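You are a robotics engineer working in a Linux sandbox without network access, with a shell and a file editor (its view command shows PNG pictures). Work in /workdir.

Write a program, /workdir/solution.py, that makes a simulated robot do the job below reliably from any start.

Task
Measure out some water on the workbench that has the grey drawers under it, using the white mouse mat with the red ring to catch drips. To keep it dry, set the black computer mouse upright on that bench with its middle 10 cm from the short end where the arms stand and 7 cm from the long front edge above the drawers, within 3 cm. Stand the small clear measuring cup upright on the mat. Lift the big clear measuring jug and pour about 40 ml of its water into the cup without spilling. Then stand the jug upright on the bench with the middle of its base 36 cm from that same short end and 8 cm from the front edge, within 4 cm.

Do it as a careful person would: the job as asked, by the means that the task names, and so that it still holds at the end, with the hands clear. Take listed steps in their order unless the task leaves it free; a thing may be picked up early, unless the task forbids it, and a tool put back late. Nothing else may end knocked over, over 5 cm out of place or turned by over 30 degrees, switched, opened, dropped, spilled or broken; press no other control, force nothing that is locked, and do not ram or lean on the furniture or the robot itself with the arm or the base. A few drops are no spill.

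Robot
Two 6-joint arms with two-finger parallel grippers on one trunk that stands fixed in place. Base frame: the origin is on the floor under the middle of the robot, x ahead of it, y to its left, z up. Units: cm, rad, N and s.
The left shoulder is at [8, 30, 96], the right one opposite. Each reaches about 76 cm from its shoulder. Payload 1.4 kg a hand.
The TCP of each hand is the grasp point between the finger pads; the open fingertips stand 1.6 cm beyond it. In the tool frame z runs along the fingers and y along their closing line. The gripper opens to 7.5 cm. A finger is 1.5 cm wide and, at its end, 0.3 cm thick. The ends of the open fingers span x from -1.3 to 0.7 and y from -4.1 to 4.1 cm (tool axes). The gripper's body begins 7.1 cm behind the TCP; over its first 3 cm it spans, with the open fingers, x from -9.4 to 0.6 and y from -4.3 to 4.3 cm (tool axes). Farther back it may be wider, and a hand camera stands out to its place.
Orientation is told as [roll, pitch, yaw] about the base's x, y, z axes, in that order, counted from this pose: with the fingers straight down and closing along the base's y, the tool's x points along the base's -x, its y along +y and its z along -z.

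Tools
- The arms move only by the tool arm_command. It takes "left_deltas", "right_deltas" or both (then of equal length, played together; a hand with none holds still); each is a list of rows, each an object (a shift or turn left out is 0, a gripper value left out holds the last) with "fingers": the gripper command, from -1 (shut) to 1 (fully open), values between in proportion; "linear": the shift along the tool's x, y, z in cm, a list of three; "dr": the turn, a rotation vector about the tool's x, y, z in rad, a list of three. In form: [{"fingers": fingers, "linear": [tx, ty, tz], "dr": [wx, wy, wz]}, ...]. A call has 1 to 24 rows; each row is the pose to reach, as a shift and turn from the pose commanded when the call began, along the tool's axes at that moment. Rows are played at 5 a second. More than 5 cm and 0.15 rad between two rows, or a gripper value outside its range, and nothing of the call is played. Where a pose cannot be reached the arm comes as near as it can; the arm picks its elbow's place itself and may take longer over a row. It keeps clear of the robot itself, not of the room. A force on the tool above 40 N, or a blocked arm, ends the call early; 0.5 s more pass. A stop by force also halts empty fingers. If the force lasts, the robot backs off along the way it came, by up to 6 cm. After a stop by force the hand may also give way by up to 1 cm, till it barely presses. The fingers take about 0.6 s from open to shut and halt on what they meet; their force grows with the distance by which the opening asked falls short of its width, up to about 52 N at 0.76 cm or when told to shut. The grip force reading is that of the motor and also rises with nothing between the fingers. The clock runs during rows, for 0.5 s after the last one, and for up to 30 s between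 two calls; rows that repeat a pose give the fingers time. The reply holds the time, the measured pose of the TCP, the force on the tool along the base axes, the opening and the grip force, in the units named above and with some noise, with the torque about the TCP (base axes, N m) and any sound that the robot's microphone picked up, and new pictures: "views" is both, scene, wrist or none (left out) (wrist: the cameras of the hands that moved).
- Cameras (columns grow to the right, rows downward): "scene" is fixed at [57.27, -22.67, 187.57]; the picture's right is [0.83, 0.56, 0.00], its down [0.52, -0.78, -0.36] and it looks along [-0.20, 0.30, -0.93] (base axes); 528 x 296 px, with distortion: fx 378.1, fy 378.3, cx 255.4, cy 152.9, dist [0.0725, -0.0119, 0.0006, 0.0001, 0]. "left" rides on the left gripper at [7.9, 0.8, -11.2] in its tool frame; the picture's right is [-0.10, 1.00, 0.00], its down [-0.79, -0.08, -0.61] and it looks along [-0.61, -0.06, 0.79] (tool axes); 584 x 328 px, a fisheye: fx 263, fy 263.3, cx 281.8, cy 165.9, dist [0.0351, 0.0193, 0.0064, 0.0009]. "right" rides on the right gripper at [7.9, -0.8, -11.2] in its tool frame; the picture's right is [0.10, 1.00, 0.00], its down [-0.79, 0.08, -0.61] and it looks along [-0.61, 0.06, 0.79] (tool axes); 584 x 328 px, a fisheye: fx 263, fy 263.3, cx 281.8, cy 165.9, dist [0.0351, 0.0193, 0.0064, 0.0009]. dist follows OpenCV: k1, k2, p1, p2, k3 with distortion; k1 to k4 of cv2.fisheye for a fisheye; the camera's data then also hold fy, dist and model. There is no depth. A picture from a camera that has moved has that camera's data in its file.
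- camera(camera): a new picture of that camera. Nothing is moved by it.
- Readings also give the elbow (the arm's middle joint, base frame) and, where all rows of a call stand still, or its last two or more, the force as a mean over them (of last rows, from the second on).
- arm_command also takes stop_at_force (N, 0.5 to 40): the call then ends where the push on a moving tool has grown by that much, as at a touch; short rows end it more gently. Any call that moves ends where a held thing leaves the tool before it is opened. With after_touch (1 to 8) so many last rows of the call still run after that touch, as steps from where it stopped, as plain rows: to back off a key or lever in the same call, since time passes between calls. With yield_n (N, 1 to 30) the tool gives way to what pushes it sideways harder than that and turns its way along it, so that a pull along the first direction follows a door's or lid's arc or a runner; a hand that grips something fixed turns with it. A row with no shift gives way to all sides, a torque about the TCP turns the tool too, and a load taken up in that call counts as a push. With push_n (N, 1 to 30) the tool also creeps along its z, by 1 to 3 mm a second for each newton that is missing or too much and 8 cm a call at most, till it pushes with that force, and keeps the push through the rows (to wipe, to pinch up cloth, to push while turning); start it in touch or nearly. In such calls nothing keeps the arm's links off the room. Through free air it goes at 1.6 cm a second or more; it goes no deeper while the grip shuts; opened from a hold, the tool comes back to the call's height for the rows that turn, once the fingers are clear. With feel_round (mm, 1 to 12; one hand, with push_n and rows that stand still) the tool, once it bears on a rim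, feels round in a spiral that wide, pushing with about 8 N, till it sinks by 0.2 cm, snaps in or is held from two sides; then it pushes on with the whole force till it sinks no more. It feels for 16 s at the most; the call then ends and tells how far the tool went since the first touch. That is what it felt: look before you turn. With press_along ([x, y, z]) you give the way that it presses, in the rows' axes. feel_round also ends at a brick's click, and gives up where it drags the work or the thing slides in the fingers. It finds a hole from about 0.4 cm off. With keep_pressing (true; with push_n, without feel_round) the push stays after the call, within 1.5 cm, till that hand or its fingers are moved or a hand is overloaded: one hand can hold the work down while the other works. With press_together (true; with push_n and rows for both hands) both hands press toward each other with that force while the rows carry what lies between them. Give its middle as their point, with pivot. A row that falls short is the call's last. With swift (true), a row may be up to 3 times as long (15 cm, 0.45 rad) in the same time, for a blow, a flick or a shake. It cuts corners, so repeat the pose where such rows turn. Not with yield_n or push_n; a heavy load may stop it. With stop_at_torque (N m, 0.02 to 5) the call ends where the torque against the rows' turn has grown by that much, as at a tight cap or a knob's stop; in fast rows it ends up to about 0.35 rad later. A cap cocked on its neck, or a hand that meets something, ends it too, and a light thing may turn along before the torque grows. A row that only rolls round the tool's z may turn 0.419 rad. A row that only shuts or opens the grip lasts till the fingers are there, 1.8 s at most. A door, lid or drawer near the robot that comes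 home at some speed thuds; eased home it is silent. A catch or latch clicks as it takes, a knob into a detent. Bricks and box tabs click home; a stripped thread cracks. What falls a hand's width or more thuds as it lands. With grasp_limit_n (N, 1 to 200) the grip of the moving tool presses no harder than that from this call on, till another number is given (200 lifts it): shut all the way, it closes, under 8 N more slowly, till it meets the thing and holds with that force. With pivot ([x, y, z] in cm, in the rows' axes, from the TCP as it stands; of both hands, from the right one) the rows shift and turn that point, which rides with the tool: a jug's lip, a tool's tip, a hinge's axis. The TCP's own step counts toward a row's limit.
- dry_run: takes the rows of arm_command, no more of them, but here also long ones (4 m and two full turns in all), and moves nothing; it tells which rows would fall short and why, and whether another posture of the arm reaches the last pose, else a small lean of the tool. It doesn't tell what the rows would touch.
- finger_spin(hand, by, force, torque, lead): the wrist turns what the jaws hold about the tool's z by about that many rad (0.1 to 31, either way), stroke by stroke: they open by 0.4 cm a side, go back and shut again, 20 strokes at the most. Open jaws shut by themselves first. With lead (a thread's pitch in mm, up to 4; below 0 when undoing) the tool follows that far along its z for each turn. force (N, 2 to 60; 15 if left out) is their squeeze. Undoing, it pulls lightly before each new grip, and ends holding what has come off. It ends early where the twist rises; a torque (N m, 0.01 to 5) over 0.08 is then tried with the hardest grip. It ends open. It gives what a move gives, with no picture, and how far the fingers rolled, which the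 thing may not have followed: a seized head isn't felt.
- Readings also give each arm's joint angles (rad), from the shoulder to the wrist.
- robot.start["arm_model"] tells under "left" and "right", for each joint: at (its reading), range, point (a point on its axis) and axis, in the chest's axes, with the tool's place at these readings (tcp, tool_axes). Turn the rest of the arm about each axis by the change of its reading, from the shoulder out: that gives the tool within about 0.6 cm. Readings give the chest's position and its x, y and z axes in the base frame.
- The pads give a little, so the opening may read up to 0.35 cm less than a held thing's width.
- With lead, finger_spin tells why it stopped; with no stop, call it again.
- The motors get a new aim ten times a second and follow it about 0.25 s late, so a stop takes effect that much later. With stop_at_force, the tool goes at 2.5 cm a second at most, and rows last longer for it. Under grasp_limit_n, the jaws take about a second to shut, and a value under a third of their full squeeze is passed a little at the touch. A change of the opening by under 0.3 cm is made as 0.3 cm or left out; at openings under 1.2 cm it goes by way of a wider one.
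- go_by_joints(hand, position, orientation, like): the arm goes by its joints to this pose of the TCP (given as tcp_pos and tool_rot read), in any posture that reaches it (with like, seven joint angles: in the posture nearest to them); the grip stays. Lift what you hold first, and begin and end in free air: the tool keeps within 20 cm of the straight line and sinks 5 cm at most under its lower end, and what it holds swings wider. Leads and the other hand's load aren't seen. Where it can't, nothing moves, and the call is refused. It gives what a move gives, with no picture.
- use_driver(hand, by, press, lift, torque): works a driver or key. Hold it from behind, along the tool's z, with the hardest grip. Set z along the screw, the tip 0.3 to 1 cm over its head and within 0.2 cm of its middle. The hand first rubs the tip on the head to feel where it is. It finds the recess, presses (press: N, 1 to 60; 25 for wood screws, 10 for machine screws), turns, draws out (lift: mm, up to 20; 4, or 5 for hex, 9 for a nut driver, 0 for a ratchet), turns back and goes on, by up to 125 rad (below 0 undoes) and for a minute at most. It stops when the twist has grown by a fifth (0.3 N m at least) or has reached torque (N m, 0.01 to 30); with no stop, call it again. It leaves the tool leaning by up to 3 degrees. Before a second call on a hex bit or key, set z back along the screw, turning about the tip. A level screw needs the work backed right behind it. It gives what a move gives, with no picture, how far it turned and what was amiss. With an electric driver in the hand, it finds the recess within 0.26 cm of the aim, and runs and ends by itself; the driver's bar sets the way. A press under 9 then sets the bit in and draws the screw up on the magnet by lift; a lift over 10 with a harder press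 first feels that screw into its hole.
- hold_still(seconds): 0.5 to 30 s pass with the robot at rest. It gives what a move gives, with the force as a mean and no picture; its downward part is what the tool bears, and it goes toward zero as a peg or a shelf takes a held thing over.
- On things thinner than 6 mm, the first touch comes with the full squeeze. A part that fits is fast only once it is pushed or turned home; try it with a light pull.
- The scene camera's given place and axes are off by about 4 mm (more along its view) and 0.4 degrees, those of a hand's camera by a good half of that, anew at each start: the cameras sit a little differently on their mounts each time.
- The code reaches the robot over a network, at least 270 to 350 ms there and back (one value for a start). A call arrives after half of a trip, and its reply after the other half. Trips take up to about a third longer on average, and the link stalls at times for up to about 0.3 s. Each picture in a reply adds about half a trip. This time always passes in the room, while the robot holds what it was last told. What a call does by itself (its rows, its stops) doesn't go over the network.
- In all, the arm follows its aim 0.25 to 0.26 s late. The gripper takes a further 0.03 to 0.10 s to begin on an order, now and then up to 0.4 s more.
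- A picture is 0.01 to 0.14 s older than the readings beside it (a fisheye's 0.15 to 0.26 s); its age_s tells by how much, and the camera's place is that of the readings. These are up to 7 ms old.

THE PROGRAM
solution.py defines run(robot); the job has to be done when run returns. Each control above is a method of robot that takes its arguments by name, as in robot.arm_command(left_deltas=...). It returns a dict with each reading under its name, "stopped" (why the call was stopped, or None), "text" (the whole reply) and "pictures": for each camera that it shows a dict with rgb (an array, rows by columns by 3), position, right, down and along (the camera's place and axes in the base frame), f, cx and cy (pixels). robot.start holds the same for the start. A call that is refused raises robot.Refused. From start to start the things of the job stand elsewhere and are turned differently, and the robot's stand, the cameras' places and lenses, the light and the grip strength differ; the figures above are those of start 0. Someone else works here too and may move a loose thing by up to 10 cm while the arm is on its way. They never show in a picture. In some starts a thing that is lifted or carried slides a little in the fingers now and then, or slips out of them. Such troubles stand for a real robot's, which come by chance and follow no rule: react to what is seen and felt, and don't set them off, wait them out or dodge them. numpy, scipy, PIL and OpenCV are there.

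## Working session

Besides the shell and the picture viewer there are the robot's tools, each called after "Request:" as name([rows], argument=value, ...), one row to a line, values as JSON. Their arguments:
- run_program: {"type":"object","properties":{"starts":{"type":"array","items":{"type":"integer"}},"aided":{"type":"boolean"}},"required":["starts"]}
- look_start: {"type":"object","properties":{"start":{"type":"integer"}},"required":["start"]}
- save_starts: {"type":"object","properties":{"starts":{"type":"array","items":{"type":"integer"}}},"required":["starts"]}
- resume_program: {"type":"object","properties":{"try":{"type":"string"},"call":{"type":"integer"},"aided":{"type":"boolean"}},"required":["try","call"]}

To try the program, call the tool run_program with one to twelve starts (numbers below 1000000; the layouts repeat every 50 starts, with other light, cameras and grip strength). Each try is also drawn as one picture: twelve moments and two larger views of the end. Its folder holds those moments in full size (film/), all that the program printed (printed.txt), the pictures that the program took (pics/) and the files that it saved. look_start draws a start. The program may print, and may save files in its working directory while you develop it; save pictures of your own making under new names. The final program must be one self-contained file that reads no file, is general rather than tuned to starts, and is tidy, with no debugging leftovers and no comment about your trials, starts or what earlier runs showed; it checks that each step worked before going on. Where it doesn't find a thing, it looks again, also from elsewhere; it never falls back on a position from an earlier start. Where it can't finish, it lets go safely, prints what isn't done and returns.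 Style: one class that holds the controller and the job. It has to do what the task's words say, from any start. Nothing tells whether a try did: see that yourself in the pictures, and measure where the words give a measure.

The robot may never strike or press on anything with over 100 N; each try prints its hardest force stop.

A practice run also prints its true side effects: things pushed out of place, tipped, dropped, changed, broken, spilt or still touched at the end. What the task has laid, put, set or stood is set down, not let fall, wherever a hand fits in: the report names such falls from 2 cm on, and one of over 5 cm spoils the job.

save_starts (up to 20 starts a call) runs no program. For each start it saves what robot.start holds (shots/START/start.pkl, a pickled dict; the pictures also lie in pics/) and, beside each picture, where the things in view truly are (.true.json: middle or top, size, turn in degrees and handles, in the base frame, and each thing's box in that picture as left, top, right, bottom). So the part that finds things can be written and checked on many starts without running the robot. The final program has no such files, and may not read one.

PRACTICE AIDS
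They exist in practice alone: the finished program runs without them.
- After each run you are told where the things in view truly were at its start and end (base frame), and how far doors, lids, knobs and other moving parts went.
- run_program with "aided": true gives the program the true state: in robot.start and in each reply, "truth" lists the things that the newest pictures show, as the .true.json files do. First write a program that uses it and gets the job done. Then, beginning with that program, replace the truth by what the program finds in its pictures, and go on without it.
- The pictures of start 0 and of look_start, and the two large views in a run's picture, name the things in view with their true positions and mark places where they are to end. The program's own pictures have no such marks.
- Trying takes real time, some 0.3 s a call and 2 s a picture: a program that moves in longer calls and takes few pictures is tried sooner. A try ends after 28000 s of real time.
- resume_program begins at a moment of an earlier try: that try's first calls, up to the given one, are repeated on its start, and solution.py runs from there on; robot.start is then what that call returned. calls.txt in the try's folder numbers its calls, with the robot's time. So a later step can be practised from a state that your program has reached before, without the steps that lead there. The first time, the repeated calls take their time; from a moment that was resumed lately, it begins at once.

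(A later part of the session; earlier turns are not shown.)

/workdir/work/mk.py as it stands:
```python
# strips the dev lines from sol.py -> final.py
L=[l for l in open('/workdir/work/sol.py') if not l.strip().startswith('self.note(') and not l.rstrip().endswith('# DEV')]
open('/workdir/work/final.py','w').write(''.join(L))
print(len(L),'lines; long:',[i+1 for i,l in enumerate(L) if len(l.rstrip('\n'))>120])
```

```bash
cd /workdir/work; sed -n 420,860p sol.py
```

```text
        found = []
        for angle in angles:
            top = top_view(view, wood, centre, angle, a, a)
            end = np.nan_to_num(np.roll(top, -d, 0) - np.roll(top, d, 0)).cumsum(1)
            front = np.nan_to_num(np.roll(top, -d, 1) - np.roll(top, d, 1)).cumsum(0)
            score = end[d:n, d + short:n + short] - end[d:n, d:n] + front[d + long:n + long, d:n] - front[d:n, d:n]
            i, j = np.unravel_index(score.argmax(), score.shape)
            corner = centre + a[i + d] * heading(angle) + a[j + d] * heading(angle - 90 * DEG)
            found.append((score[i, j] / (short + long), corner, angle))
        return max(found, key=lambda item: item[0])

    _, rough, direction = best(np.arange(0, 91, 2) * DEG, np.array([25.0, 0.0, BENCH_Z]), 30, 0.5, 1.0)
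    return best(direction + np.arange(-2, 2.1, 0.25) * DEG, rough, 1.5, 0.15, 0.45)


def find_fingertip(view):
    """For a view placed in the tool's frame: how well the shut fingers fit, and the direction of their tip."""
    shifts = grid(1.2, 0.04)[:, ::-1]
    scores = edge_score(view, tone(view, 0.6, "black"), FINGERS, shifts, 0.12)
    return scores.max(), unit((FINGERTIP + shifts[scores.argmax()] - view.p) @ view.R)


def handle_scores(view, foot, angles):
    """For each direction of the jug's handle, how clearly the view shows the dark lines along its two sides there."""
    axes = rot(angles[:, None] * UP).transpose(0, 2, 1)
    middle = foot + HANDLE @ axes
    across = unit(np.cross(np.gradient(middle, axis=1), middle - view.p))
    broadside = (across * axes[:, 1:2]).sum(2, keepdims=True) ** 2
    half = np.sqrt(HANDLE_HALF[0] ** 2 * (1 - broadside) + HANDLE_HALF[1] ** 2 * broadside)
    lines = np.stack([middle - half * across, middle + half * across])
    sight = (foot - view.p) * [1, 1, 0]
    aside = unit(np.cross(sight, UP))
    offset = abs((lines - foot) @ aside) * (sight @ sight) / ((lines - view.p) @ sight)
    clear_of_wall = abs(offset - 5.5) > 0.8
    image = cv2.GaussianBlur(view.log.mean(2), (0, 0), 0.5)
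    scores = []
    for shift in (-0.12, 0, 0.12):
        left, line, right = (sample(view, image, lines + shift * aside + k * across) for k in (-0.3, 0, 0.3))
        darker = np.nan_to_num(np.stack([left - line, right - line]) * clear_of_wall)
        darker = darker.reshape(2, 2, len(angles), -1, 8).mean(4)
        scores.append(np.clip((darker.min(0) + darker.mean(0)) / 0.12, -1, 1).mean((0, 2)))
    return np.max(scores, 0)


# ---- Watching the pour ----

def jug_contours(view, foot, R, level):
    """Short runs of points on the jug's outline, its rim and its water's edge, and their normals in this view."""
    points, normals = outline(view, JUG @ R.T + foot, 192)
    circle = rings([(1, 1, 0)], count=120)
    rise = circle @ R[2]
    height = (level - jug_bore(0) * rise) / (R[2, 2] + rise / JUG_HEIGHT)
    water = (circle * jug_bore(height)[:, None] + height[:, None] * UP) @ R.T + foot
    curves = [JUG_RIM @ R.T + foot, water]
    kept = np.r_[(points - foot) @ R[:, 2] < JUG_HEIGHT - 0.2, np.ones(len(JUG_RIM), bool), abs(height - 7) < 6.5]
    normals = np.vstack([normals] + [unit(np.cross(np.gradient(curve, axis=0), curve - view.p)) for curve in curves])
    return (x.reshape(-1, 6, 3)[kept.reshape(-1, 6).all(1)] for x in (np.vstack([points] + curves), normals))


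def new_edges(view, bare, points, normals):
    """For each run of points: the edges up to 3 cm beside it that the view `bare` lacks, its middle and normal."""
    pixel = np.linalg.norm(points.mean((0, 1)) - view.p) / view.f[0] / 0.05
    across = points[:, :, None] + np.linspace(-3, 3, 121)[:, None] * normals[:, :, None]
    now, before = (pixel * gaussian_filter1d(sample(v, v.log, across).mean(1), pixel, axis=1, order=1)
                   for v in (view, bare))
    edges = np.minimum(np.linalg.norm(now - before, axis=2), 1.5 * np.linalg.norm(now, axis=2))
    usual = uniform_filter1d(np.nan_to_num(edges), int(12 * pixel) | 1, axis=1)
    return np.nan_to_num(np.clip(edges / (usual + 0.004) - 0.8, -0.5, 1.5)), points.mean(1), unit(normals.mean(1))


def slid(grip, foot, R, slip):
    """The jug's foot and axes after a slip: a shift along its axes and a turn about the point where it is gripped."""
    turn = rot(R @ slip[3:])
    return grip + R @ slip[:3] + turn @ (foot - grip), turn @ R


def fit_jug(pairs, grip, foot, R, volume, slip):
    """Best (score, slip) of the held jug near this slip, from pairs of views with and without it."""
    at, axes = slid(grip, foot, R, slip)
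    level = jug_water(volume, axes)[1]
    found = [new_edges(view, bare, *jug_contours(view, at, axes, level)) for view, bare in pairs]
    edges, points, normals = (np.vstack(part) for part in zip(*found))
    offsets = np.c_[normals @ R, np.cross(points - grip, normals) @ R].T / 0.05
    steps, best = JUG_PLAY * np.random.default_rng(0).normal(size=(4000, 6)), np.zeros((1, 6))
    for scale, blur, keep in ((1.4, 5, 30), (0.6, 3, 20), (0.25, 2, 10), (0.1, 1, 1)):
        guesses = np.resize(best, steps.shape) + scale * steps
        soft = gaussian_filter1d(maximum_filter1d(edges, 2 * blur - 1, axis=1), 0.5 * blur, axis=1)
        scores = soft[np.arange(len(soft)), np.clip(np.round(guesses @ offsets + 60), 0, 120).astype(int)].sum(1)
        size = ((slip + guesses) / JUG_PLAY) ** 2
        scores -= 0.8 * size[:, [0, 1, 4, 5]].sum(1) + 2.0 * np.log1p(0.4 * size[:, 2:4].sum(1))
        best = guesses[np.argsort(-scores)[:keep]]
    return scores.max(), slip + best[0]


def water_level(view, empty, cup):
    """The height on the cup's far wall up to which the view differs from that of the empty cup.

    The two views are first matched in shift and colour by the mat before and beside the cup."""
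    before, now = (cv2.GaussianBlur(v.log, (0, 0), 0.7) for v in (empty, view))
    ahead = rot(bearing(cup - empty.p) * UP)
    mat = rings([(r, r, 0) for r in np.arange(4.0, 9.1, 0.25)], count=90)
    mat = cup + mat[(mat[:, 0] < 0) | (abs(mat[:, 1]) > 4.5)] @ ahead.T
    mat = mat[np.nan_to_num(sample(empty, before, mat)[:, 0]) > 4.2]

    def change(points, match):
        shifted = SimpleNamespace(**{**vars(view), "c": view.c + match[:2]})
        return np.nan_to_num(sample(shifted, now, points) - sample(empty, before, points) - match[2:])

    def misfit(match):
        return change(mat, match).ravel()

    def slopes(match):
        return np.transpose([(misfit(match + 0.3 * e) - misfit(match - 0.3 * e)) / 0.6 for e in np.eye(5)])

    best = least_squares(misfit, np.zeros(5), slopes, loss="cauchy", f_scale=0.04, max_nfev=6).x
    heights = np.arange(0, 3.8, 0.04)
    around = np.array([heading(a) for a in np.linspace(-50, 50, 31) * DEG]) @ ahead.T
    wall = cup + cup_bore(heights)[:, None, None] * around + heights[:, None, None] * UP
    share = np.clip((np.linalg.norm(change(wall, best), axis=2) - 0.05) / 0.08, 0, 1).mean(1)
    return heights[np.cumsum(share - 0.4).argmax()]


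# ---- Kinematics ----

def forward(arm, q):
    """The TCP's place and axes at these joint angles, and the Jacobian there."""
    turns = Rotation.from_rotvec(arm.axes * (q - arm.at)[:, None]).as_matrix()
    R, t, points, axes = np.eye(3), np.zeros(3), [], []
    for point, axis, turn in zip(arm.points, arm.axes, turns):
        points.append(R @ point + t)
        axes.append(R @ axis)
        t, R = t + R @ (point - turn @ point), R @ turn
    p = R @ arm.tcp + t
    return p, R @ arm.tool, np.vstack([np.cross(axes, p - np.array(points)).T, np.transpose(axes)])


def inverse(arm, p, R, q):
    """Joint angles for a pose, or the nearest to it, found from `q`; and by how much they miss it."""
    scale = np.repeat([1.0, 20.0], 3)
    for _ in range(80):
        at, axes, jacobian = forward(arm, q)
        error = scale * np.r_[p - at, rotvec(R @ axes.T)]
        miss = np.linalg.norm(error)
        if miss < 0.003:
            break
        jacobian = scale[:, None] * jacobian
        jacobian[:, np.where(jacobian.T @ error < 0, q <= arm.low, q >= arm.high)] = 0
        step = np.linalg.solve(jacobian.T @ jacobian + (1 + 25 * miss) * np.eye(6), jacobian.T @ error)
        q = np.clip(q + step, arm.low, arm.high)
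    return q, miss


def straight_elbow(arm):
    """The elbow's reading at which the arm is stretched out; beyond it the elbow would bend the other way."""
    upper, lower = np.cross(np.diff(arm.points[1:4], axis=0), arm.axes[2])
    return arm.at[2] - np.arctan2(np.cross(upper, lower) @ arm.axes[2], upper @ lower)


def tool_axes(azimuth, pitch):
    """The tool's axes when its fingers lean from straight down by `pitch` toward `azimuth` and close level."""
    return rot(azimuth * UP) @ rot([0, -pitch, 0]) @ FINGERS_DOWN


def approach(place, azimuth, pitch, height, back=0.0):
    """The TCP's pose at a height over a place, or some way short of that."""
    return place + height * UP - back * heading(azimuth), tool_axes(azimuth, pitch)


def hand_for(load, foot, R):
    """The TCP's pose when the held jug has this foot and these axes."""
    axes = R @ load.R.T
    return foot - axes @ load.p, axes


class Job:
    """Controls both arms and does the job. A step that goes wrong raises RuntimeError and is then begun anew."""

    def __init__(self, robot):
        self.robot, self.reply = robot, robot.start
        self.troubles = (RuntimeError, ValueError, cv2.error, robot.Refused)
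        self.left, self.right = self.make_arm("left"), self.make_arm("right")
        self.scene = make_view(robot.start["pictures"]["scene"])
        self.map = self.wood = self.corner = self.front = None
        self.mat = self.mat_angle = self.mouse = self.cup = self.jug = self.level = self.spout = None
        self.watch = self.watch_read = self.bare = self.empty = self.reason = None
        self.attempt = self.regrips = 0
        self.poured = self.tilt = self.stand_turn = self.pour_turn = 0.0

    # ---- Arms ----

    def make_arm(self, name):
        """An arm's model, what is known of its errors, and what it was last told."""
        start = self.robot.start
        model, chest = start["arm_model"][name], np.array(start["chest position"])
        limits = np.array(model["range"])[JOINTS]
        arm = SimpleNamespace(
            name=name, at=np.array(model["at"])[JOINTS], low=limits[:, 0], high=limits[:, 1],
            points=np.array(model["point"])[JOINTS] + chest, axes=unit(np.array(model["axis"])[JOINTS]),
            tcp=np.array(model["tcp"]) + chest, tool=Rotation.from_matrix(np.transpose(model["tool_axes"])).as_matrix(),
            errors=np.zeros(15), sightings=[], tip=(0.27, None), trim=np.zeros(6), opening=WIDEST, load=None)
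        arm.low[2] = straight_elbow(arm) + 0.05
        arm.goal = arm.command = self.joints(arm)
        p, R, _ = forward(arm, arm.goal)
        camera = make_view(start["pictures"][name])
        arm.mount = (camera.p - p) @ R, R.T @ camera.R
        return arm

    def joints(self, arm):
        return np.array(self.reply[arm.name + "_joint angles"])[JOINTS]

    def gap(self, arm):
        return self.reply[arm.name + "_finger_gap"]

    def pose(self, arm, q=None, errors=None):
        """Where the TCP truly is at these joint readings (the latest, if none are given)."""
        errors = arm.errors if errors is None else errors
        p, R, _ = forward(arm, (self.joints(arm) if q is None else q) + errors[:6])
        return p + errors[6:9], R

    def camera_pose(self, arm, q, errors):
        p, R = self.pose(arm, q, errors)
        return p + R @ (arm.mount[0] + errors[9:12]), R @ rot(errors[12:]) @ arm.mount[1]

    def solve(self, arm, p, R, near):
        """The joint readings at which the TCP truly has this pose, and by how much they miss it."""
        q, miss = inverse(arm, p - arm.errors[6:9], R, near + arm.errors[:6])
        return q - arm.errors[:6], miss

    def slack(self, arm, poses):
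        """How far the joints stay from their limits over these poses; below 0 if one is out of reach."""
        q, least = arm.at, np.inf
        for p, R in poses:
            q, miss = self.solve(arm, p, R, q)
            least = min(least, (q - arm.low).min(), (arm.high - q).min(), 1 - 10 * miss)
        return least

    def aim(self, arm, q, share=1.0):
        """What the soft joints must be told to stand at `q` while they bear this share of the jug."""
        load = arm.load
        if load is None:
            return q + arm.trim
        _, R, jacobian = forward(arm, q + arm.errors[:6])
        middle, _ = jug_water(load.volume, R @ load.R)
        water = 0.00981 * load.volume
        moment = R @ (water * (load.p + load.R @ middle) + JUG_WEIGHT * (load.p + load.R @ JUG_MIDDLE))
        return q + arm.trim + share * jacobian.T @ np.r_[(water + JUG_WEIGHT) * UP, np.cross(moment, UP)] / STIFFNESS

    def send(self, arm, aims, **options):
        """Play these joint aims as rows, with more put between where they lie far apart.

        Where the wrist droops far under its load, a last row eases its aim, and friction helps to hold it. A stop
        makes the pose of that moment the command, so a loaded arm has then sunk below its command."""
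        path = [arm.command]
        for q in aims:
            (p0, R0, _), (p, R, _) = forward(arm, path[-1]), forward(arm, q)
            n = int(max(np.linalg.norm(p - p0) / 4.5, np.linalg.norm(rotvec(R0.T @ R)) / 0.135)) + 1
            path += list(np.linspace(path[-1], q, n + 1)[1:])
        droop = arm.goal + arm.trim - path[-1] + arm.errors[:6]
        ease = np.clip(droop + 0.02 - WRIST_DROOP, 0, 0.04) * WRIST
        fingers = 2 * arm.opening / WIDEST - 1
        for first in range(1, len(path), 23):
            part, (p0, R0, _) = path[first:first + 23], forward(arm, arm.command)
            if ease.any():
                part.append(part[-1] + ease)
            rows = [{"fingers": fingers, "linear": ((p - p0) @ R0).tolist(), "dr": rotvec(R0.T @ R).tolist()}
                    for p, R, _ in (forward(arm, q) for q in part)]
            self.reply = self.robot.arm_command(**{arm.name + "_deltas": rows}, **options)
            arm.command = part[-1]
            if self.reply["stopped"]:
                arm.goal = self.joints(arm)
                arm.command = self.aim(arm, arm.goal, 0.7 * (self.gap(arm) > HANDLE_WIDTHS[0])) - arm.trim
                raise RuntimeError(f"the {arm.name} arm was stopped: {self.reply['stopped']}")

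    def follow(self, arm, poses, still=0):
        """Go through these true poses of the TCP, and stay at the last for some rows."""
        aims, q = [], arm.goal
        for p, R in poses:
            q, miss = self.solve(arm, p, R, q)
            miss > 0.5 and self.note("miss", miss, p)  # DEV
            if miss > 5:
                raise RuntimeError(f"a pose is out of the {arm.name} arm's reach")
            aims.append(self.aim(arm, q))
        arm.goal = q
        self.send(arm, aims + aims[-1:] * still)

    def move(self, arm, p, R=None, step=3.5, turn=0.12):
        """Go in a straight line, by at most this step and turn a row."""
        p0, R0 = self.pose(arm, arm.goal)
        R = R0 if R is None else R
        rows = int(1.3 * max(np.linalg.norm(p - p0) / step, np.linalg.norm(rotvec(R0.T @ R)) / turn)) + 1
        self.follow(arm, glide((p0, R0), (p, R), rows))

    def travel(self, arm, p, R):
        """A longer move of the empty hand."""
        arm.trim = np.zeros(6)
        self.move(arm, p, R)

    def hold(self, arm, rows, **options):
        self.send(arm, [self.aim(arm, arm.goal)] * rows, **options)

    def settle(self, arm, within=0.2, rounds=3):
        """Make up for what friction and load keep the hand short of its goal."""
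        for _ in range(rounds):
            (p, R), (goal, axes) = self.pose(arm), self.pose(arm, arm.goal)
            if np.linalg.norm(p - goal) < within and np.linalg.norm(rotvec(R @ axes.T)) < 0.08 * within:
                return
            lag = arm.goal - self.joints(arm)
            trim = arm.trim + 0.9 * lag / max(abs(lag).max() / 0.1, 1)
            arm.trim = trim / max(np.linalg.norm(forward(arm, arm.goal)[2][:3] @ trim) / 3.5, 1)
            self.hold(arm, 2)

    def lower(self, arm, p, R):
        """Go down toward this pose till the hand is there or what it holds bears it."""
        self.move(arm, p, R, step=0.4)
        z, idle = self.pose(arm)[0][2], 0
        while z > p[2] and idle < 2:
            self.move(arm, self.pose(arm, arm.goal)[0] - 0.35 * UP)
            before, z = z, self.pose(arm)[0][2]
            idle = idle + 1 if before - z < 0.1 else 0
        if idle:
            self.move(arm, self.pose(arm, arm.goal)[0] + 0.35 * idle * UP)

    def grip(self, arm, opening, force=200):
        arm.opening = opening
        self.hold(arm, 4 if opening else 7, grasp_limit_n=force)

    def check_held(self, arm, widths):
        if not widths[0] < self.gap(arm) < widths[1]:
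            raise RuntimeError(f"the {arm.name} hand does not hold its thing")

    def let_go(self, arm):
        """Open the fingers and draw them back from whatever is between them."""
        self.grip(arm, min(self.gap(arm) + 2.0, WIDEST))
        p, R = self.pose(arm, arm.goal)
        self.move(arm, p - 7 * R[:, 2], step=1.2)
        self.move(arm, p - 10 * R[:, 2] + 4 * UP, step=2.5)

    def park(self, arm):
        """Take the empty hand clear of the bench, and command that pose anew in case a row has fallen short."""
        if arm.load is not None:
            raise RuntimeError("the jug could not be set down")
        aside = arm.points[0, 1] * (1 + 0.2 * (self.attempt % 2))
        self.travel(arm, np.array([30.0, aside, BENCH_Z + 14]), tool_axes(0, 25 * DEG))
        p, R, _ = forward(arm, arm.command)
        angles = Rotation.from_matrix(R @ FINGERS_DOWN).as_euler("xyz")
        with suppress(self.robot.Refused):
            self.reply = self.robot.go_by_joints(hand=arm.name, position=p.tolist(), orientation=angles.tolist(),
                                                 like=list(self.reply[arm.name + "_joint angles"]))

    # ---- The bench and the cameras ----

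    def survey(self, arm=None):
        """Find the mat, if need be with this arm's camera, and the bench; the scene view then serves as the map."""
        fit, mat, angle = find_mat(self.scene)
        self.note("mat", fit, mat, angle / DEG)
        if fit < 0.4 and arm is not None:
            ahead = np.array([50.0, 0.0, BENCH_Z])
            fit, mat, angle = find_mat(self.look_at(arm, ahead, bearing(ahead - arm.points[0]), 26, 27, 25 * DEG))
            self.note("mat", fit, mat, angle / DEG)
        if fit < 0.4:
            raise RuntimeError("the mat was not found")
        self.wood = wood_likeness(self.scene, mat)
        if self.map is None:
            fit, self.corner, self.front = find_bench(self.scene, self.wood)
            if fit < 0.2:
                raise RuntimeError("the bench's edges were not found")
        self.map, self.mat, self.mat_angle = self.scene, mat, angle

    def bench_point(self, along, inward):
        """The point on the bench this far from the short end and from the front edge."""
        return self.corner + along * heading(self.front) + inward * heading(self.front - 90 * DEG)

    def on_bench(self, points, margin=2.0):
        offset = (points - self.corner) @ rot(self.front * UP)
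        return (offset[..., 0] > margin) & (-offset[..., 1] > margin) & (-offset[..., 1] < 45)

    def on_mat(self, points, margin=0.0):
        return (abs(((points - self.mat) @ rot(self.mat_angle * UP))[..., :2]) < MAT_HALF - margin).all(-1)

    def footing(self, point):
        """The point on the mat or the bench under this one."""
        return np.r_[point[:2], MAT_Z if self.on_mat(point) else BENCH_Z]

    def surface(self, eye, rays):
        """Where these rays meet the mat or the bench, and which of them do."""
        drop = rays / np.minimum(rays[..., 2:], -1e-3)
        high, low = eye + drop * (MAT_Z - eye[2]), eye + drop * (BENCH_Z - eye[2])
        points = np.where(self.on_mat(high)[..., None], high, low)
        near = (rays[..., 2] < -0.12) & (np.linalg.norm(points - eye, axis=-1) < 70)
        return points, near & self.on_bench(points, 0.7)

    def look_scene(self):
        self.scene = make_view(self.robot.camera(camera="scene")["pictures"]["scene"])
        return self.scene

    def look(self, arm):
        """A view from a hand at rest, placed by the bench's pattern; each such view also calibrates the arm."""
        for _ in range(4):
            before = self.joints(arm)
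            self.hold(arm, 2, views="wrist")
            view, q = make_view(self.reply["pictures"][arm.name]), self.joints(arm)
            if abs(q - before).max() < 0.2 * DEG:
                break
        if self.gap(arm) < 0.2:
            view.p, view.R = arm.mount
            arm.tip = max(arm.tip, find_fingertip(view), key=lambda found: found[0])
        view.p, view.R = self.camera_pose(arm, q, arm.errors)
        guess = view.p, view.R  # DEV
        information = None if self.map is None else register(view, self.map, self.surface)
        self.note("look", arm.name, getattr(view, "agree", None), view.p - guess[0], rotvec(view.R @ guess[1].T) / DEG, view)
        if information is not None:
            spread = 2.5 * np.linalg.inv(information) + np.diag(np.repeat([0.05, 0.001], 3) ** 2)
            arm.sightings.append((q, view.p, view.R, np.linalg.inv(np.linalg.cholesky(spread))))
            self.calibrate(arm)
        return view

    def calibrate(self, arm):
        """Fit the arm's errors to all placed views of its hand, and to where these show the fingertips."""
        def misfit(scaled):
            parts, errors = [scaled], scaled * ERROR_SPREAD
            if arm.tip[1] is not None:
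                tip = unit((FINGERTIP - arm.mount[0] - errors[9:12]) @ rot(errors[12:]) @ arm.mount[1])
                parts.append((tip - arm.tip[1]) / 0.004)
            for q, p, R, weight in arm.sightings:
                eye, axes = self.camera_pose(arm, q, errors)
                parts.append(weight @ np.r_[p - eye, rotvec(R @ axes.T)])
            return np.concatenate(parts)

        best = least_squares(misfit, arm.errors / ERROR_SPREAD, loss="soft_l1", f_scale=3, max_nfev=12)
        arm.errors = best.x * ERROR_SPREAD
        self.note("errors", arm.name, arm.errors)

    def look_at(self, arm, target, azimuth, distance, height, pitch, aside=0.0):
        """Look at a target with the camera this far before it and this high, the shut fingers turned aside.

        Where the arm needs it, the fingers lean more or turn toward the arm's line."""
        eye = np.r_[(target - distance * heading(azimuth))[:2], BENCH_Z + height]
        inward = np.sign(wrap(bearing(target - arm.points[0]) - azimuth - aside))
        for lean, turn in sorted(np.ndindex(6, 4), key=sum):
            R = tool_axes(azimuth + aside + 7 * DEG * inward * turn, pitch + 5 * DEG * lean)
            p = eye - R @ arm.mount[0]
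```

```bash
cd /workdir/work; sed -n 860,1293p sol.py
```

```text
            p = eye - R @ arm.mount[0]
            if self.slack(arm, [(p, R)]) > 0.05:
                arm.opening = 0.0
                self.travel(arm, p, R)
                return self.look(arm)
        raise RuntimeError("no pose was found to look from")

    # ---- The mouse and the cup ----

    def crowding(self, place, azimuth):
        """The share of the open fingers' way to this place that other things take up."""
        way = np.array([[x, side * y, 0] for x in np.arange(-4, 3.1, 0.5) for y in (3.5, 4.2, 4.9, 5.6)
                        for side in (-1, 1)]) @ rot(azimuth * UP).T + place
        other = sample(self.map, self.wood, way) < 0.5
        return (other & self.on_bench(way, 1) & ~self.on_mat(way, -1)).mean()

    def plan_way(self, arm, place, azimuths, goal, height, least):
        """The fingers' azimuths at a thing's place and at its goal, and the steepest pitch that reaches both."""
        outward = bearing(goal - arm.points[0])
        for azimuth in azimuths:
            end = np.clip(azimuth, outward - 22 * DEG, outward + 22 * DEG)
            for pitch in np.arange(least, 58 * DEG, 3 * DEG):
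                poses = [approach(point, angle, pitch, height + above, back)
                         for point, angle in ((place, azimuth), (goal, end))
                         for above, back in ((5.5, 7), (2, 0), (0, 0))]
                if self.slack(arm, poses) > 0.06:
                    return azimuth, end, pitch
        raise RuntimeError("no way was found to take the thing")

    def take(self, arm, place, azimuth, pitch, height, force, widths):
        """From just before a thing, put the fingers round it and lift it a little; tell how high up it is held."""
        for above, back, step, within, rounds in ((3.5, 4.5, 2.0, 0.3, 3), (1.2, 2, 1.2, 0.2, 3), (0, 0, 1.0, 0.25, 2)):
            self.move(arm, *approach(place, azimuth, pitch, height + above, back), step=step)
            self.settle(arm, within, rounds)
        self.grip(arm, 0, force)
        self.note("taken", self.gap(arm), self.pose(arm)[0] - place)
        self.check_held(arm, widths)
        held = self.pose(arm)[0][2] - place[2]
        self.move(arm, *approach(place, azimuth, pitch, height + 1.4), step=0.8)
        self.settle(arm, 0.4)
        self.check_held(arm, widths)
        return held

    def put(self, arm, goal, azimuth, pitch, held, widths):
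        """Carry the held thing to its goal, lower it till it stands and let go."""
        self.move(arm, *approach(goal, azimuth, pitch, held + 1.4), step=1.6, turn=0.06)
        self.check_held(arm, widths)
        self.settle(arm, 0.3)
        self.lower(arm, *approach(goal, azimuth, pitch, held))
        self.note("put", self.gap(arm), self.pose(arm)[0] - goal, held)
        self.check_held(arm, widths)
        self.let_go(arm)

    def spot_mouse(self, views, centre, half):
        """How well the mouse fits within `half` of `centre`, its place and its long axis."""
        _, place, angle = search(views, MOUSE, "black", centre, half, 0.8, np.arange(-90, 90, 20) * DEG, self.on_bench)
        found = search(views, MOUSE, "black", self.footing(place), 1.2, 0.15, angle + np.arange(-15, 16, 3) * DEG)  # DEV
        self.note("mouse", found[0], found[1], found[2] / DEG)
        return search(views, MOUSE, "black", self.footing(place), 1.2, 0.15, angle + np.arange(-15, 16, 3) * DEG)

    def shift_mouse(self, arm, within=1.3):
        """Tell whether the mouse stands at its goal; if not, move it there."""
        self.survey(arm)
        goal, height = self.bench_point(*MOUSE_GOAL), 2.3
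        fit, self.mouse, _ = self.spot_mouse([self.scene], self.bench_point(28, 20), 28)
        if fit > 0.2 and np.linalg.norm((self.mouse - goal)[:2]) < within:
            return True
        target = self.mouse if fit > 0.15 else (self.mat + goal) / 2
        outward = bearing(target - arm.points[0])
        view = self.look_at(arm, target, outward + 15 * DEG * (self.attempt % 2), 27, 20, 25 * DEG, 20 * DEG)
        fit, place, angle = self.spot_mouse([self.scene, view], target, 3 if fit > 0.2 else 20)
        if fit < 0.2:
            raise RuntimeError("the mouse was not found")
        lengthwise = outward + wrap(2 * (angle - outward)) / 2
        azimuth, end, pitch = self.plan_way(arm, place, [lengthwise], goal, height, 30 * DEG)
        arm.opening = WIDEST
        self.travel(arm, *approach(place, azimuth, pitch, height + 5.5, 7))
        fit, near, _ = search([self.look(arm)], MOUSE, "black", place, 1.5, 0.1, [azimuth])
        self.note("mouse near", fit, near - place)
        if fit < 0.25 or abs(near - place).max() > 1.4:
            raise RuntimeError("the mouse is not where it was")
        place = near - 0.7 * heading(azimuth) * ((near - place) @ heading(azimuth))
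        held = self.take(arm, place, azimuth, pitch, height, 20, MOUSE_WIDTHS)
        self.put(arm, goal, end, pitch, held, MOUSE_WIDTHS)
        return False

    def spot_cup(self, arm):
        """The cup's place, from two views of the hand and the scene view."""
        def free(points):
            return self.on_bench(points, 1.0) & (np.linalg.norm(points - self.mouse, axis=1) > 5)

        aims = ((12, -8), (23, 12)) if self.attempt % 2 else ((17, 8), (27, -12))
        views = [self.look_at(arm, self.bench_point(9, inward), self.front + turn * DEG, 24, 20, 35 * DEG)
                 for inward, turn in aims] + [self.scene]
        _, place, _ = search(views, CUP, "wall", self.bench_point(18, 22), 22, 0.5, allowed=free, spare=1)
        fit, place, _ = search(views, CUP, "wall", self.footing(place), 0.9, 0.15, spare=1)
        self.note("cup", fit, place, None, views)
        if fit < 0.2:
            raise RuntimeError("the cup was not found")
        return place

    def shift_cup(self, arm):
        """Stand the cup in the middle of the mat, and tell whether it is seen there."""
        self.survey(arm)
        place, height = self.spot_cup(arm), 3.1
        if np.linalg.norm(place - self.mat) < 2.5:
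            return self.watch_cup(arm, place)
        outward = bearing(place - arm.points[0])
        ways = sorted((self.crowding(place, outward + turn) + 0.02 * abs(turn), outward + turn)
                      for turn in np.arange(-75, 76, 15) * DEG)
        azimuths = [azimuth for cost, azimuth in ways if cost < 0.3]
        azimuth, end, pitch = self.plan_way(arm, place, azimuths, self.mat, height, 35 * DEG)
        self.note("cup way", azimuth / DEG, outward / DEG, pitch / DEG, self.crowding(place, azimuth))
        arm.opening = WIDEST
        self.travel(arm, *approach(place, azimuth, pitch, height + 5, 7.5))
        fit, near, _ = search([self.look(arm)], CUP, "wall", place, 1.5, 0.1)
        self.note("cup near", fit, near - place)
        if fit < 0.22 or abs(near - place).max() > 1.4:
            raise RuntimeError("the cup is not where it was")
        held = self.take(arm, near, azimuth, pitch, height, 10, CUP_WIDTHS)
        self.put(arm, self.mat, end, pitch, held, CUP_WIDTHS)
        return self.watch_cup(arm, self.mat)

    def watch_cup(self, arm, place):
        """Set the hand's camera before the cup, and tell whether that stands well within the mat's ring."""
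        self.watch = self.look_at(arm, place, self.front + 10 * DEG, 20, 10.5, 45 * DEG, -27 * DEG)
        self.watch_read = make_view(self.reply["pictures"][arm.name])
        fit, self.cup, _ = search([self.watch], CUP, "wall", place, 2, 0.1)
        ring, middle = find_ring(self.watch)
        self.note("watch", fit, self.cup, self.cup - place, ring, middle - self.mat, self.watch)
        return fit > 0.27 and ring > 0.3 and np.linalg.norm(self.cup - middle) < 3.5

    def glance(self):
        """A new view from the resting hand that watches the cup."""
        view = make_view(self.robot.camera(camera=self.right.name)["pictures"][self.right.name])
        turn = self.watch.R @ self.watch_read.R.T
        view.p, view.R = self.watch.p + turn @ (view.p - self.watch_read.p), turn @ view.R
        return view

    def cup_stands(self, view):
        fit, place, _ = search([view], CUP, "wall", self.cup, 2, 0.1)
        self.note("cup stands", fit, place - self.cup)
        return fit > 0.2 and np.linalg.norm(place - self.cup) < 1.0

    # ---- The jug ----

    def spot_jug(self, arm):
        """The jug's foot, the direction of its spout and the height of its water, from four views of the hand."""
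        def free(points):
            return self.on_bench(points, 4) & (np.linalg.norm(points - self.cup, axis=1) > 8)

        across = self.front - 90 * DEG + 7 * DEG * (self.attempt % 2)
        target = self.bench_point(40, 16) if self.attempt % 2 else self.bench_point(44, 9)
        wide = self.look_at(arm, target, across + 55 * DEG, 32, 27, 25 * DEG, -20 * DEG)
        middle = self.bench_point(44, 14)
        fit, foot, _ = search([self.scene, wide], water_disc(5), "water", middle, 26, 0.6, allowed=free)
        self.note("jug wide", fit, foot, self.scene, wide)
        if fit < 0.3:
            raise RuntimeError("the jug was not found")
        aims = (42, 30, 20, 40, -25), (22, 28, 17, 45, 28), (0, 27, 14, 52, 33)
        views = [self.look_at(arm, foot, across + turn * DEG, distance, height, pitch * DEG, aside * DEG)
                 for turn, distance, height, pitch, aside in aims]
        _, foot, _ = search(views, JUG, "water", foot, 4, 0.5)
        levels = np.arange(2, 11, 0.1)
        for _ in range(2):
            level = levels[np.argmax([search(views, water_disc(z), "water", foot, 0, 0.1)[0] for z in levels])]
            fit, foot, _ = search(views, water_disc(level), "water", foot, 0.6, 0.1)
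        angles = np.arange(-180, 180) * DEG
        scores = np.mean([handle_scores(view, foot, angles) for view in views + [wide]], 0)
        self.note("jug", fit, foot, level, scores.max(), angles[scores.argmax()] / DEG, views)
        if fit < 0.6 or scores.max() < 0.2:
            raise RuntimeError("the jug is not where it was")
        return foot, wrap(angles[scores.argmax()] + np.pi), level

    def plan_grip(self, arm, foot, spout, side):
        """The pose in which the hand grips the jug's handle from the side, as low as its camera allows."""
        ways = [(pitch, skew) for pitch in range(74, 93, 2) for skew in (3, 0)]
        for pitch, skew in sorted(ways, key=lambda way: way[0] - 2 * way[1]):
            azimuth = spout - side * (90 - skew) * DEG
            R = tool_axes(azimuth, pitch * DEG)
            bar = foot - (HANDLE_REACH + 0.15) * heading(spout) + 0.2 * heading(azimuth)
            height = 0.9 - CAMERA_CORNER @ R[2]
            if not self.on_bench(bar - 8.5 * heading(azimuth), 0):
                height = min(height, 7.5)
            p = bar + height * UP
            if self.slack(arm, [(p - 7 * heading(azimuth), R), (p, R), (p + 3 * UP, R)]) > 0.04:
                self.note("grip plan", pitch, skew, height)
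                return p, R
        raise RuntimeError("the jug's handle is out of reach")

    def take_jug(self, arm):
        """Grip the jug's handle, lift it and bring it over its goal, where it could be set down at once."""
        self.bare = self.glance(), self.scene
        foot, spout, self.level = self.spot_jug(arm)
        stayed, self.jug = self.jug is not None and np.linalg.norm(foot - self.jug) < 0.8, foot
        side = np.sign(wrap(spout - bearing(foot - arm.points[0])))
        p, R = self.plan_grip(arm, foot, spout, side)
        arm.opening = 3.3
        for back, step, within in ((7, 2.0, 0.5), (3.5, 1.0, 0.2), (1.2, 0.8, 0.2), (0, 0.8, 0.25)):
            self.move(arm, p - back * unit(R[:, 2] * [1, 1, 0]), R, step=step)
            self.settle(arm, within)
            if back > 3:
                fit, near, _ = search([self.look_scene()], water_disc(self.level), "water", foot, 3, 0.15)
                self.note("jug near", fit, near - foot)
                if not (np.linalg.norm(near - foot) < 0.8 if fit > 0.35 else stayed):
                    raise RuntimeError("the jug is not where it was")
        self.grip(arm, 0)
        self.check_held(arm, HANDLE_WIDTHS)
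        p, R = self.pose(arm)
        gripped = (foot - p) @ R, R.T @ jug_axes(spout, 0)
        arm.load = SimpleNamespace(gripped=gripped, p=gripped[0], R=gripped[1], slip=np.zeros(6), side=side,
                                   volume=JUG_CELL * (JUG_CELLS[:, 2] < self.level).sum())
        self.note("jug taken", self.gap(arm), p, arm.load)
        self.stand_turn = self.spare_wrist(arm, partial(self.stand_pose, arm.load, 4.5))
        self.send(arm, [self.aim(arm, arm.goal, share) for share in np.linspace(0.1, 0.85, 8)])
        lifted, over = (p + 3 * UP, R), self.stand_pose(arm.load, 4.5, self.stand_turn)
        self.follow(arm, glide((p, R), lifted, 8) + glide(lifted, over, 15))
        self.settle(arm, 0.5)

    def spare_wrist(self, arm, pose_at):
        """The least clockwise turn of the jug at whose pose the wrist bears it without drooping too far.

        The droop lessens as the jug's weight swings out of the arm's plane."""
        def strain(turn):
            pose = pose_at(turn)
            q, _ = self.solve(arm, *pose, arm.at)
            droop = q + arm.trim - self.aim(arm, q) + arm.errors[:6]
            return max(droop @ WRIST, WRIST_DROOP) + (self.slack(arm, [pose]) < 0.1)

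        return min(np.arange(0, -46, -5) * DEG, key=strain)

    def jug_goal(self):
        """The jug's goal, shifted a little along the front edge where its base would else rest on the mat."""
        spots = [self.bench_point(JUG_GOAL[0] + shift, JUG_GOAL[1]) for shift in np.linspace(0, 1.8, 19)]
        return next((spot for spot in spots if not self.on_mat(spot, -JUG_BASE - 0.4)), spots[-1])

    def stand_pose(self, load, height, turn):
        """The TCP's pose with the jug upright over its goal, the handle turned this far from the front edge's line."""
        R = jug_axes(self.front + (0 if load.side > 0 else np.pi) + turn, 0)
        return hand_for(load, self.jug_goal() + height * UP, R)

    def pour_pose(self, load, spout, tilt, turn=0.0):
        """The TCP's pose with the jug's lip over the cup, as low as its foot allows; the turn fades as the jug tips.

        A slow stream bends back under the lip, so at full tilt the lip lies a little beyond the cup's middle."""
        R = jug_axes(spout + np.interp(tilt / DEG, [0, 30], [turn, 0]), tilt)
        drop = (JUG_LIP - [JUG_BASE, 0, 0]) @ R[2]
        clear = np.interp(tilt / DEG, [25, 42, 50], [4.5, 3.0, 1.0])
        beyond = np.interp(tilt / DEG, [0, 25, 35, 50], [-6, -1.8, -0.6, 0.8])
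        lip = self.cup + beyond * heading(spout) + max(drop + clear, 7.3) * UP
        return hand_for(load, lip - R @ JUG_LIP, R)

    def track_jug(self, arm):
        """Correct the held jug's pose by sight, as it may have slid; tell whether it was seen and the cup stands."""
        self.check_held(arm, (HANDLE_WIDTHS[0], WIDEST))
        views, load = (self.glance(), self.look_scene()), arm.load
        pairs = list(zip(views, self.bare))
        p, axes = self.pose(arm)
        gripped = p, p + axes @ load.gripped[0], axes @ load.gripped[1]
        found = []
        for lean in (0, -26, -17, -8, 8, 17, 26):
            _, slip = fit_jug(pairs, *gripped, load.volume, np.array([0, 0, -0.08 * abs(lean), lean * DEG, 0, 0]))
            found.append(fit_jug(pairs, *gripped, load.volume, slip))
        score, slip = max(found, key=lambda item: item[0])
        self.note("track", self.tilt / DEG, np.array([f[0] for f in found]).round(), slip[:3], slip[3:] / DEG, SimpleNamespace(gripped=gripped, volume=load.volume, slip=slip), views, self.bare)
        if score < 18:
            return False
        foot, R = slid(*gripped, slip)
        load.p, load.R, load.slip = (foot - p) @ axes, axes.T @ R, slip
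        return self.cup_stands(views[0])

    def check_jug(self, arm):
        """Make sure that it is safe to pour on; a jug that has slid far is better set down and gripped anew."""
        if not self.track_jug(arm):
            raise RuntimeError("the jug or the cup is not where it should be")
        sink, lean = abs(arm.load.slip[2:4])
        if (sink > 2.0 or lean > 9 * DEG) and self.regrips < 2:
            self.regrips += 1
            raise RuntimeError("the jug has slid in the fingers")

    def tilt_jug(self, arm, end, step, still=0):
        tilts, self.tilt = np.linspace(self.tilt, end, int(abs(end - self.tilt) / step) + 2)[1:], end
        self.follow(arm, [self.pour_pose(arm.load, self.spout, tilt, self.pour_turn) for tilt in tilts], still)

    def gauge(self):
        """Read how much water the cup holds."""
        self.poured = cup_volume(water_level(self.glance(), self.empty, self.cup))
        self.note("gauge", 0, self.poured, self.tilt / DEG)

    def trickle(self, arm, limit):
        """Tip the jug on, little by little, till the cup will hold enough once the stream has ended."""
        history = [(self.reply["time"], self.poured)]
        while self.tilt < limit and len(history) < 60:
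            then, earlier = history[max(len(history) - 3, 0)]
            rate = max(self.poured - earlier, 0) / max(self.reply["time"] - then, 1)
            if self.poured + STREAM_LAG * rate > WANTED_ML - 1.5:
                break
            slow = rate < np.clip((WANTED_ML - self.poured) / 6, 1.3, 4)
            self.tilt_jug(arm, self.tilt + slow * (0.35 if self.poured < 3 else 0.22) * DEG, DEG)
            self.gauge()
            history.append((self.reply["time"], self.poured))

    def pour(self, arm):
        """Bring the jug's lip over the cup, tip it to the brim, and trickle till the calm water is high enough."""
        load, before = arm.load, self.poured
        self.check_jug(arm)
        spouts = self.front + (np.arange(-35, 1, 5) if load.side > 0 else np.arange(-115, -175, -5)) * DEG
        self.spout = max(spouts, key=lambda spout: min(0.15, self.slack(
            arm, [self.pour_pose(load, spout, tilt * DEG) for tilt in (0, 25, 45, 65)])))
        brim = brim_tilt(load.volume)
        limit = brim + 9 * DEG
        self.pour_turn = self.spare_wrist(arm, partial(self.pour_pose, load, self.spout, 0))
        self.note("brim", brim / DEG, self.spout / DEG, self.stand_turn / DEG, self.pour_turn / DEG)
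        self.move(arm, *self.pour_pose(load, self.spout, 0, self.pour_turn), step=1.5, turn=0.05)
        for short, step in ((22, 2), (11, 1.5), (5, 1)):
            self.tilt_jug(arm, brim - short * DEG, step * DEG)
            self.settle(arm, 0.35)
            self.check_jug(arm)
        self.tilt_jug(arm, brim - 1.5 * DEG, 0.5 * DEG)
        self.settle(arm, 0.25)
        if self.poured < 5:
            self.empty = self.glance()
        self.note("empty", self.empty, self.cup)
        for _ in range(3):
            self.trickle(arm, limit)
            tilt = self.tilt
            self.tilt_jug(arm, tilt - 5 * DEG, 3 * DEG, still=10)
            self.gauge()
            self.note("calm", self.poured)
            if self.poured > WANTED_ML - 3.5 or tilt >= limit:
                break
            self.tilt_jug(arm, tilt - DEG, 0.6 * DEG)
        load.volume -= self.poured - before

    def put_jug(self, arm):
        """Stand the jug at its goal, if the hand still holds it, and let go."""
        over_goal = partial(self.stand_pose, arm.load, turn=self.stand_turn)
        if self.gap(arm) > HANDLE_WIDTHS[0]:
            if self.tilt:
                self.tilt_jug(arm, 0, 2.5 * DEG)
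            self.move(arm, *over_goal(4.5), step=1.5, turn=0.05)
            self.settle(arm, 0.5)
            self.track_jug(arm)
            for height in (4.5, 1.8):
                self.move(arm, *over_goal(height), step=1.0, turn=0.04)
            self.settle(arm, 0.4)
            self.lower(arm, *over_goal(-0.2))
            self.note("jug put", self.pose(arm), arm.trim / DEG)
        self.release_jug(arm)

    def release_jug(self, arm):
        """Let the bench take over the jug's weight, and let go."""
        self.send(arm, np.linspace(arm.command, arm.goal + arm.trim, 11)[1:])
        arm.load, self.tilt = None, 0.0
        self.let_go(arm)

    def measure_out(self, arm):
        """Tell whether the cup stands on the mat with its water; if not, pour it."""
        if not self.cup_stands(self.glance()):
            if not self.persist(self.shift_cup, self.right):
                raise RuntimeError("the cup could not be put back on the mat")
            self.look_scene()
        if self.poured > WANTED_ML - 6:
            return True
        self.take_jug(arm)
        self.pour(arm)
        self.put_jug(arm)
        return False

    def shift_jug(self, arm):
        """Tell whether the jug stands at its goal; if not, move it there."""
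        goal = self.jug_goal()
        fit, foot, _ = search([self.scene], water_disc(self.level - 0.4), "water", goal, 2.5, 0.15)
        self.note("jug stands", fit, foot - goal)
        if fit > 0.35 and np.linalg.norm(foot - goal) < 1.7:
            return True
        foot, _, _ = self.spot_jug(arm)
        if np.linalg.norm(foot - goal) < 1.7:
            return True
        self.take_jug(arm)
        self.put_jug(arm)
        return False

    # ---- The job ----

    def persist(self, step, arm):
        """Run a step, each time after a fresh look at the bench, till it finds its work done; tell whether it did."""
        self.reason = "it did not stay as it was left"
        for attempt in range(ATTEMPTS):
            self.attempt = attempt
            try:
                self.park(arm)
                self.look_scene()
                if step(arm):
                    return True
            except self.troubles as trouble:
                self.note("trouble", str(trouble), type(trouble).__name__)
                self.reason = str(trouble)
                self.back_off(arm)
        return False

    def back_off(self, arm):
        """Set down the jug if the hand has it, in the end wherever it is; let go and draw the hand back."""
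        for set_down in (self.put_jug, self.put_jug, self.put_jug, self.release_jug):
            with suppress(*self.troubles):
                if arm.load is None:
                    self.let_go(arm)
                else:
                    set_down(arm)
                return

    def run(self):
        steps = [("setting the mouse aside", self.shift_mouse, self.left),
                 ("standing the cup on the mat", self.shift_cup, self.right),
                 ("pouring the water", self.measure_out, self.left),
                 ("standing the jug at its place", self.shift_jug, self.left),
                 ("checking the mouse's place", partial(self.shift_mouse, within=2.0), self.left)]
        with suppress(*self.troubles):
            self.survey()
        with suppress(*self.troubles):
            self.park(self.right)
        while steps and self.persist(*steps[0][1:]):
            steps.pop(0)
        for arm in (self.left, self.right):
            with suppress(*self.troubles):
                self.park(arm)
        if steps:
            print(f"Not done: {', '.join(name for name, _, _ in steps)} ({self.reason}).")
        else:
            print(f"Done: about {self.poured:.0f} ml are in the cup.")


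def run(robot):
    Job(robot).run()
```

```bash
cd /workdir/work; cat devsol.py; python mk.py; cp devsol.py ../solution.py; ls ../runs | tail -20; cat sm.py | head -60
```

```text
import sys; sys.path.insert(0,'/workdir/work'); import wrap
def run(robot): wrap.go(robot)
1263 lines; long: []
029_start509
029_start510
029_start511
029_start513
029_start515
029_start517
029_start520
029_start522
029_start527
030_start508
031_start508
032_start508
033_start508
034_start508
035_start508
035_start509
035_start608
035_start612
035_start619
035_start635
from lg import *; import os
DEG=np.pi/180
for d in sorted(sum((glob.glob('/workdir/runs/'+x) for x in sys.argv[1:]),[])):
    r=os.path.basename(d); N=L(r)['notes']; f=lambda k,i=2:[n[i] for n in N if n[1]==k]
    lo=lambda k,i=2: '%.2f'%min(f(k,i) or [9])
    print(r[9:],'mouse',lo('mouse'),lo('mouse near'),'cup',lo('cup'),lo('cup near'),lo('watch'),lo('cup stands'),'jug',lo('jug wide'),lo('jug'),lo('jug',5),lo('jug near'),lo('jug stands'),'trk %d'%min([max(x) for x in f('track',3)] or [0]),'agree',min([x or 0 for x in f('look',3)]),'miss %.1f'%max(f('miss') or [0]),np.round(f('calm')),[x[:22] for x in f('trouble')])
```

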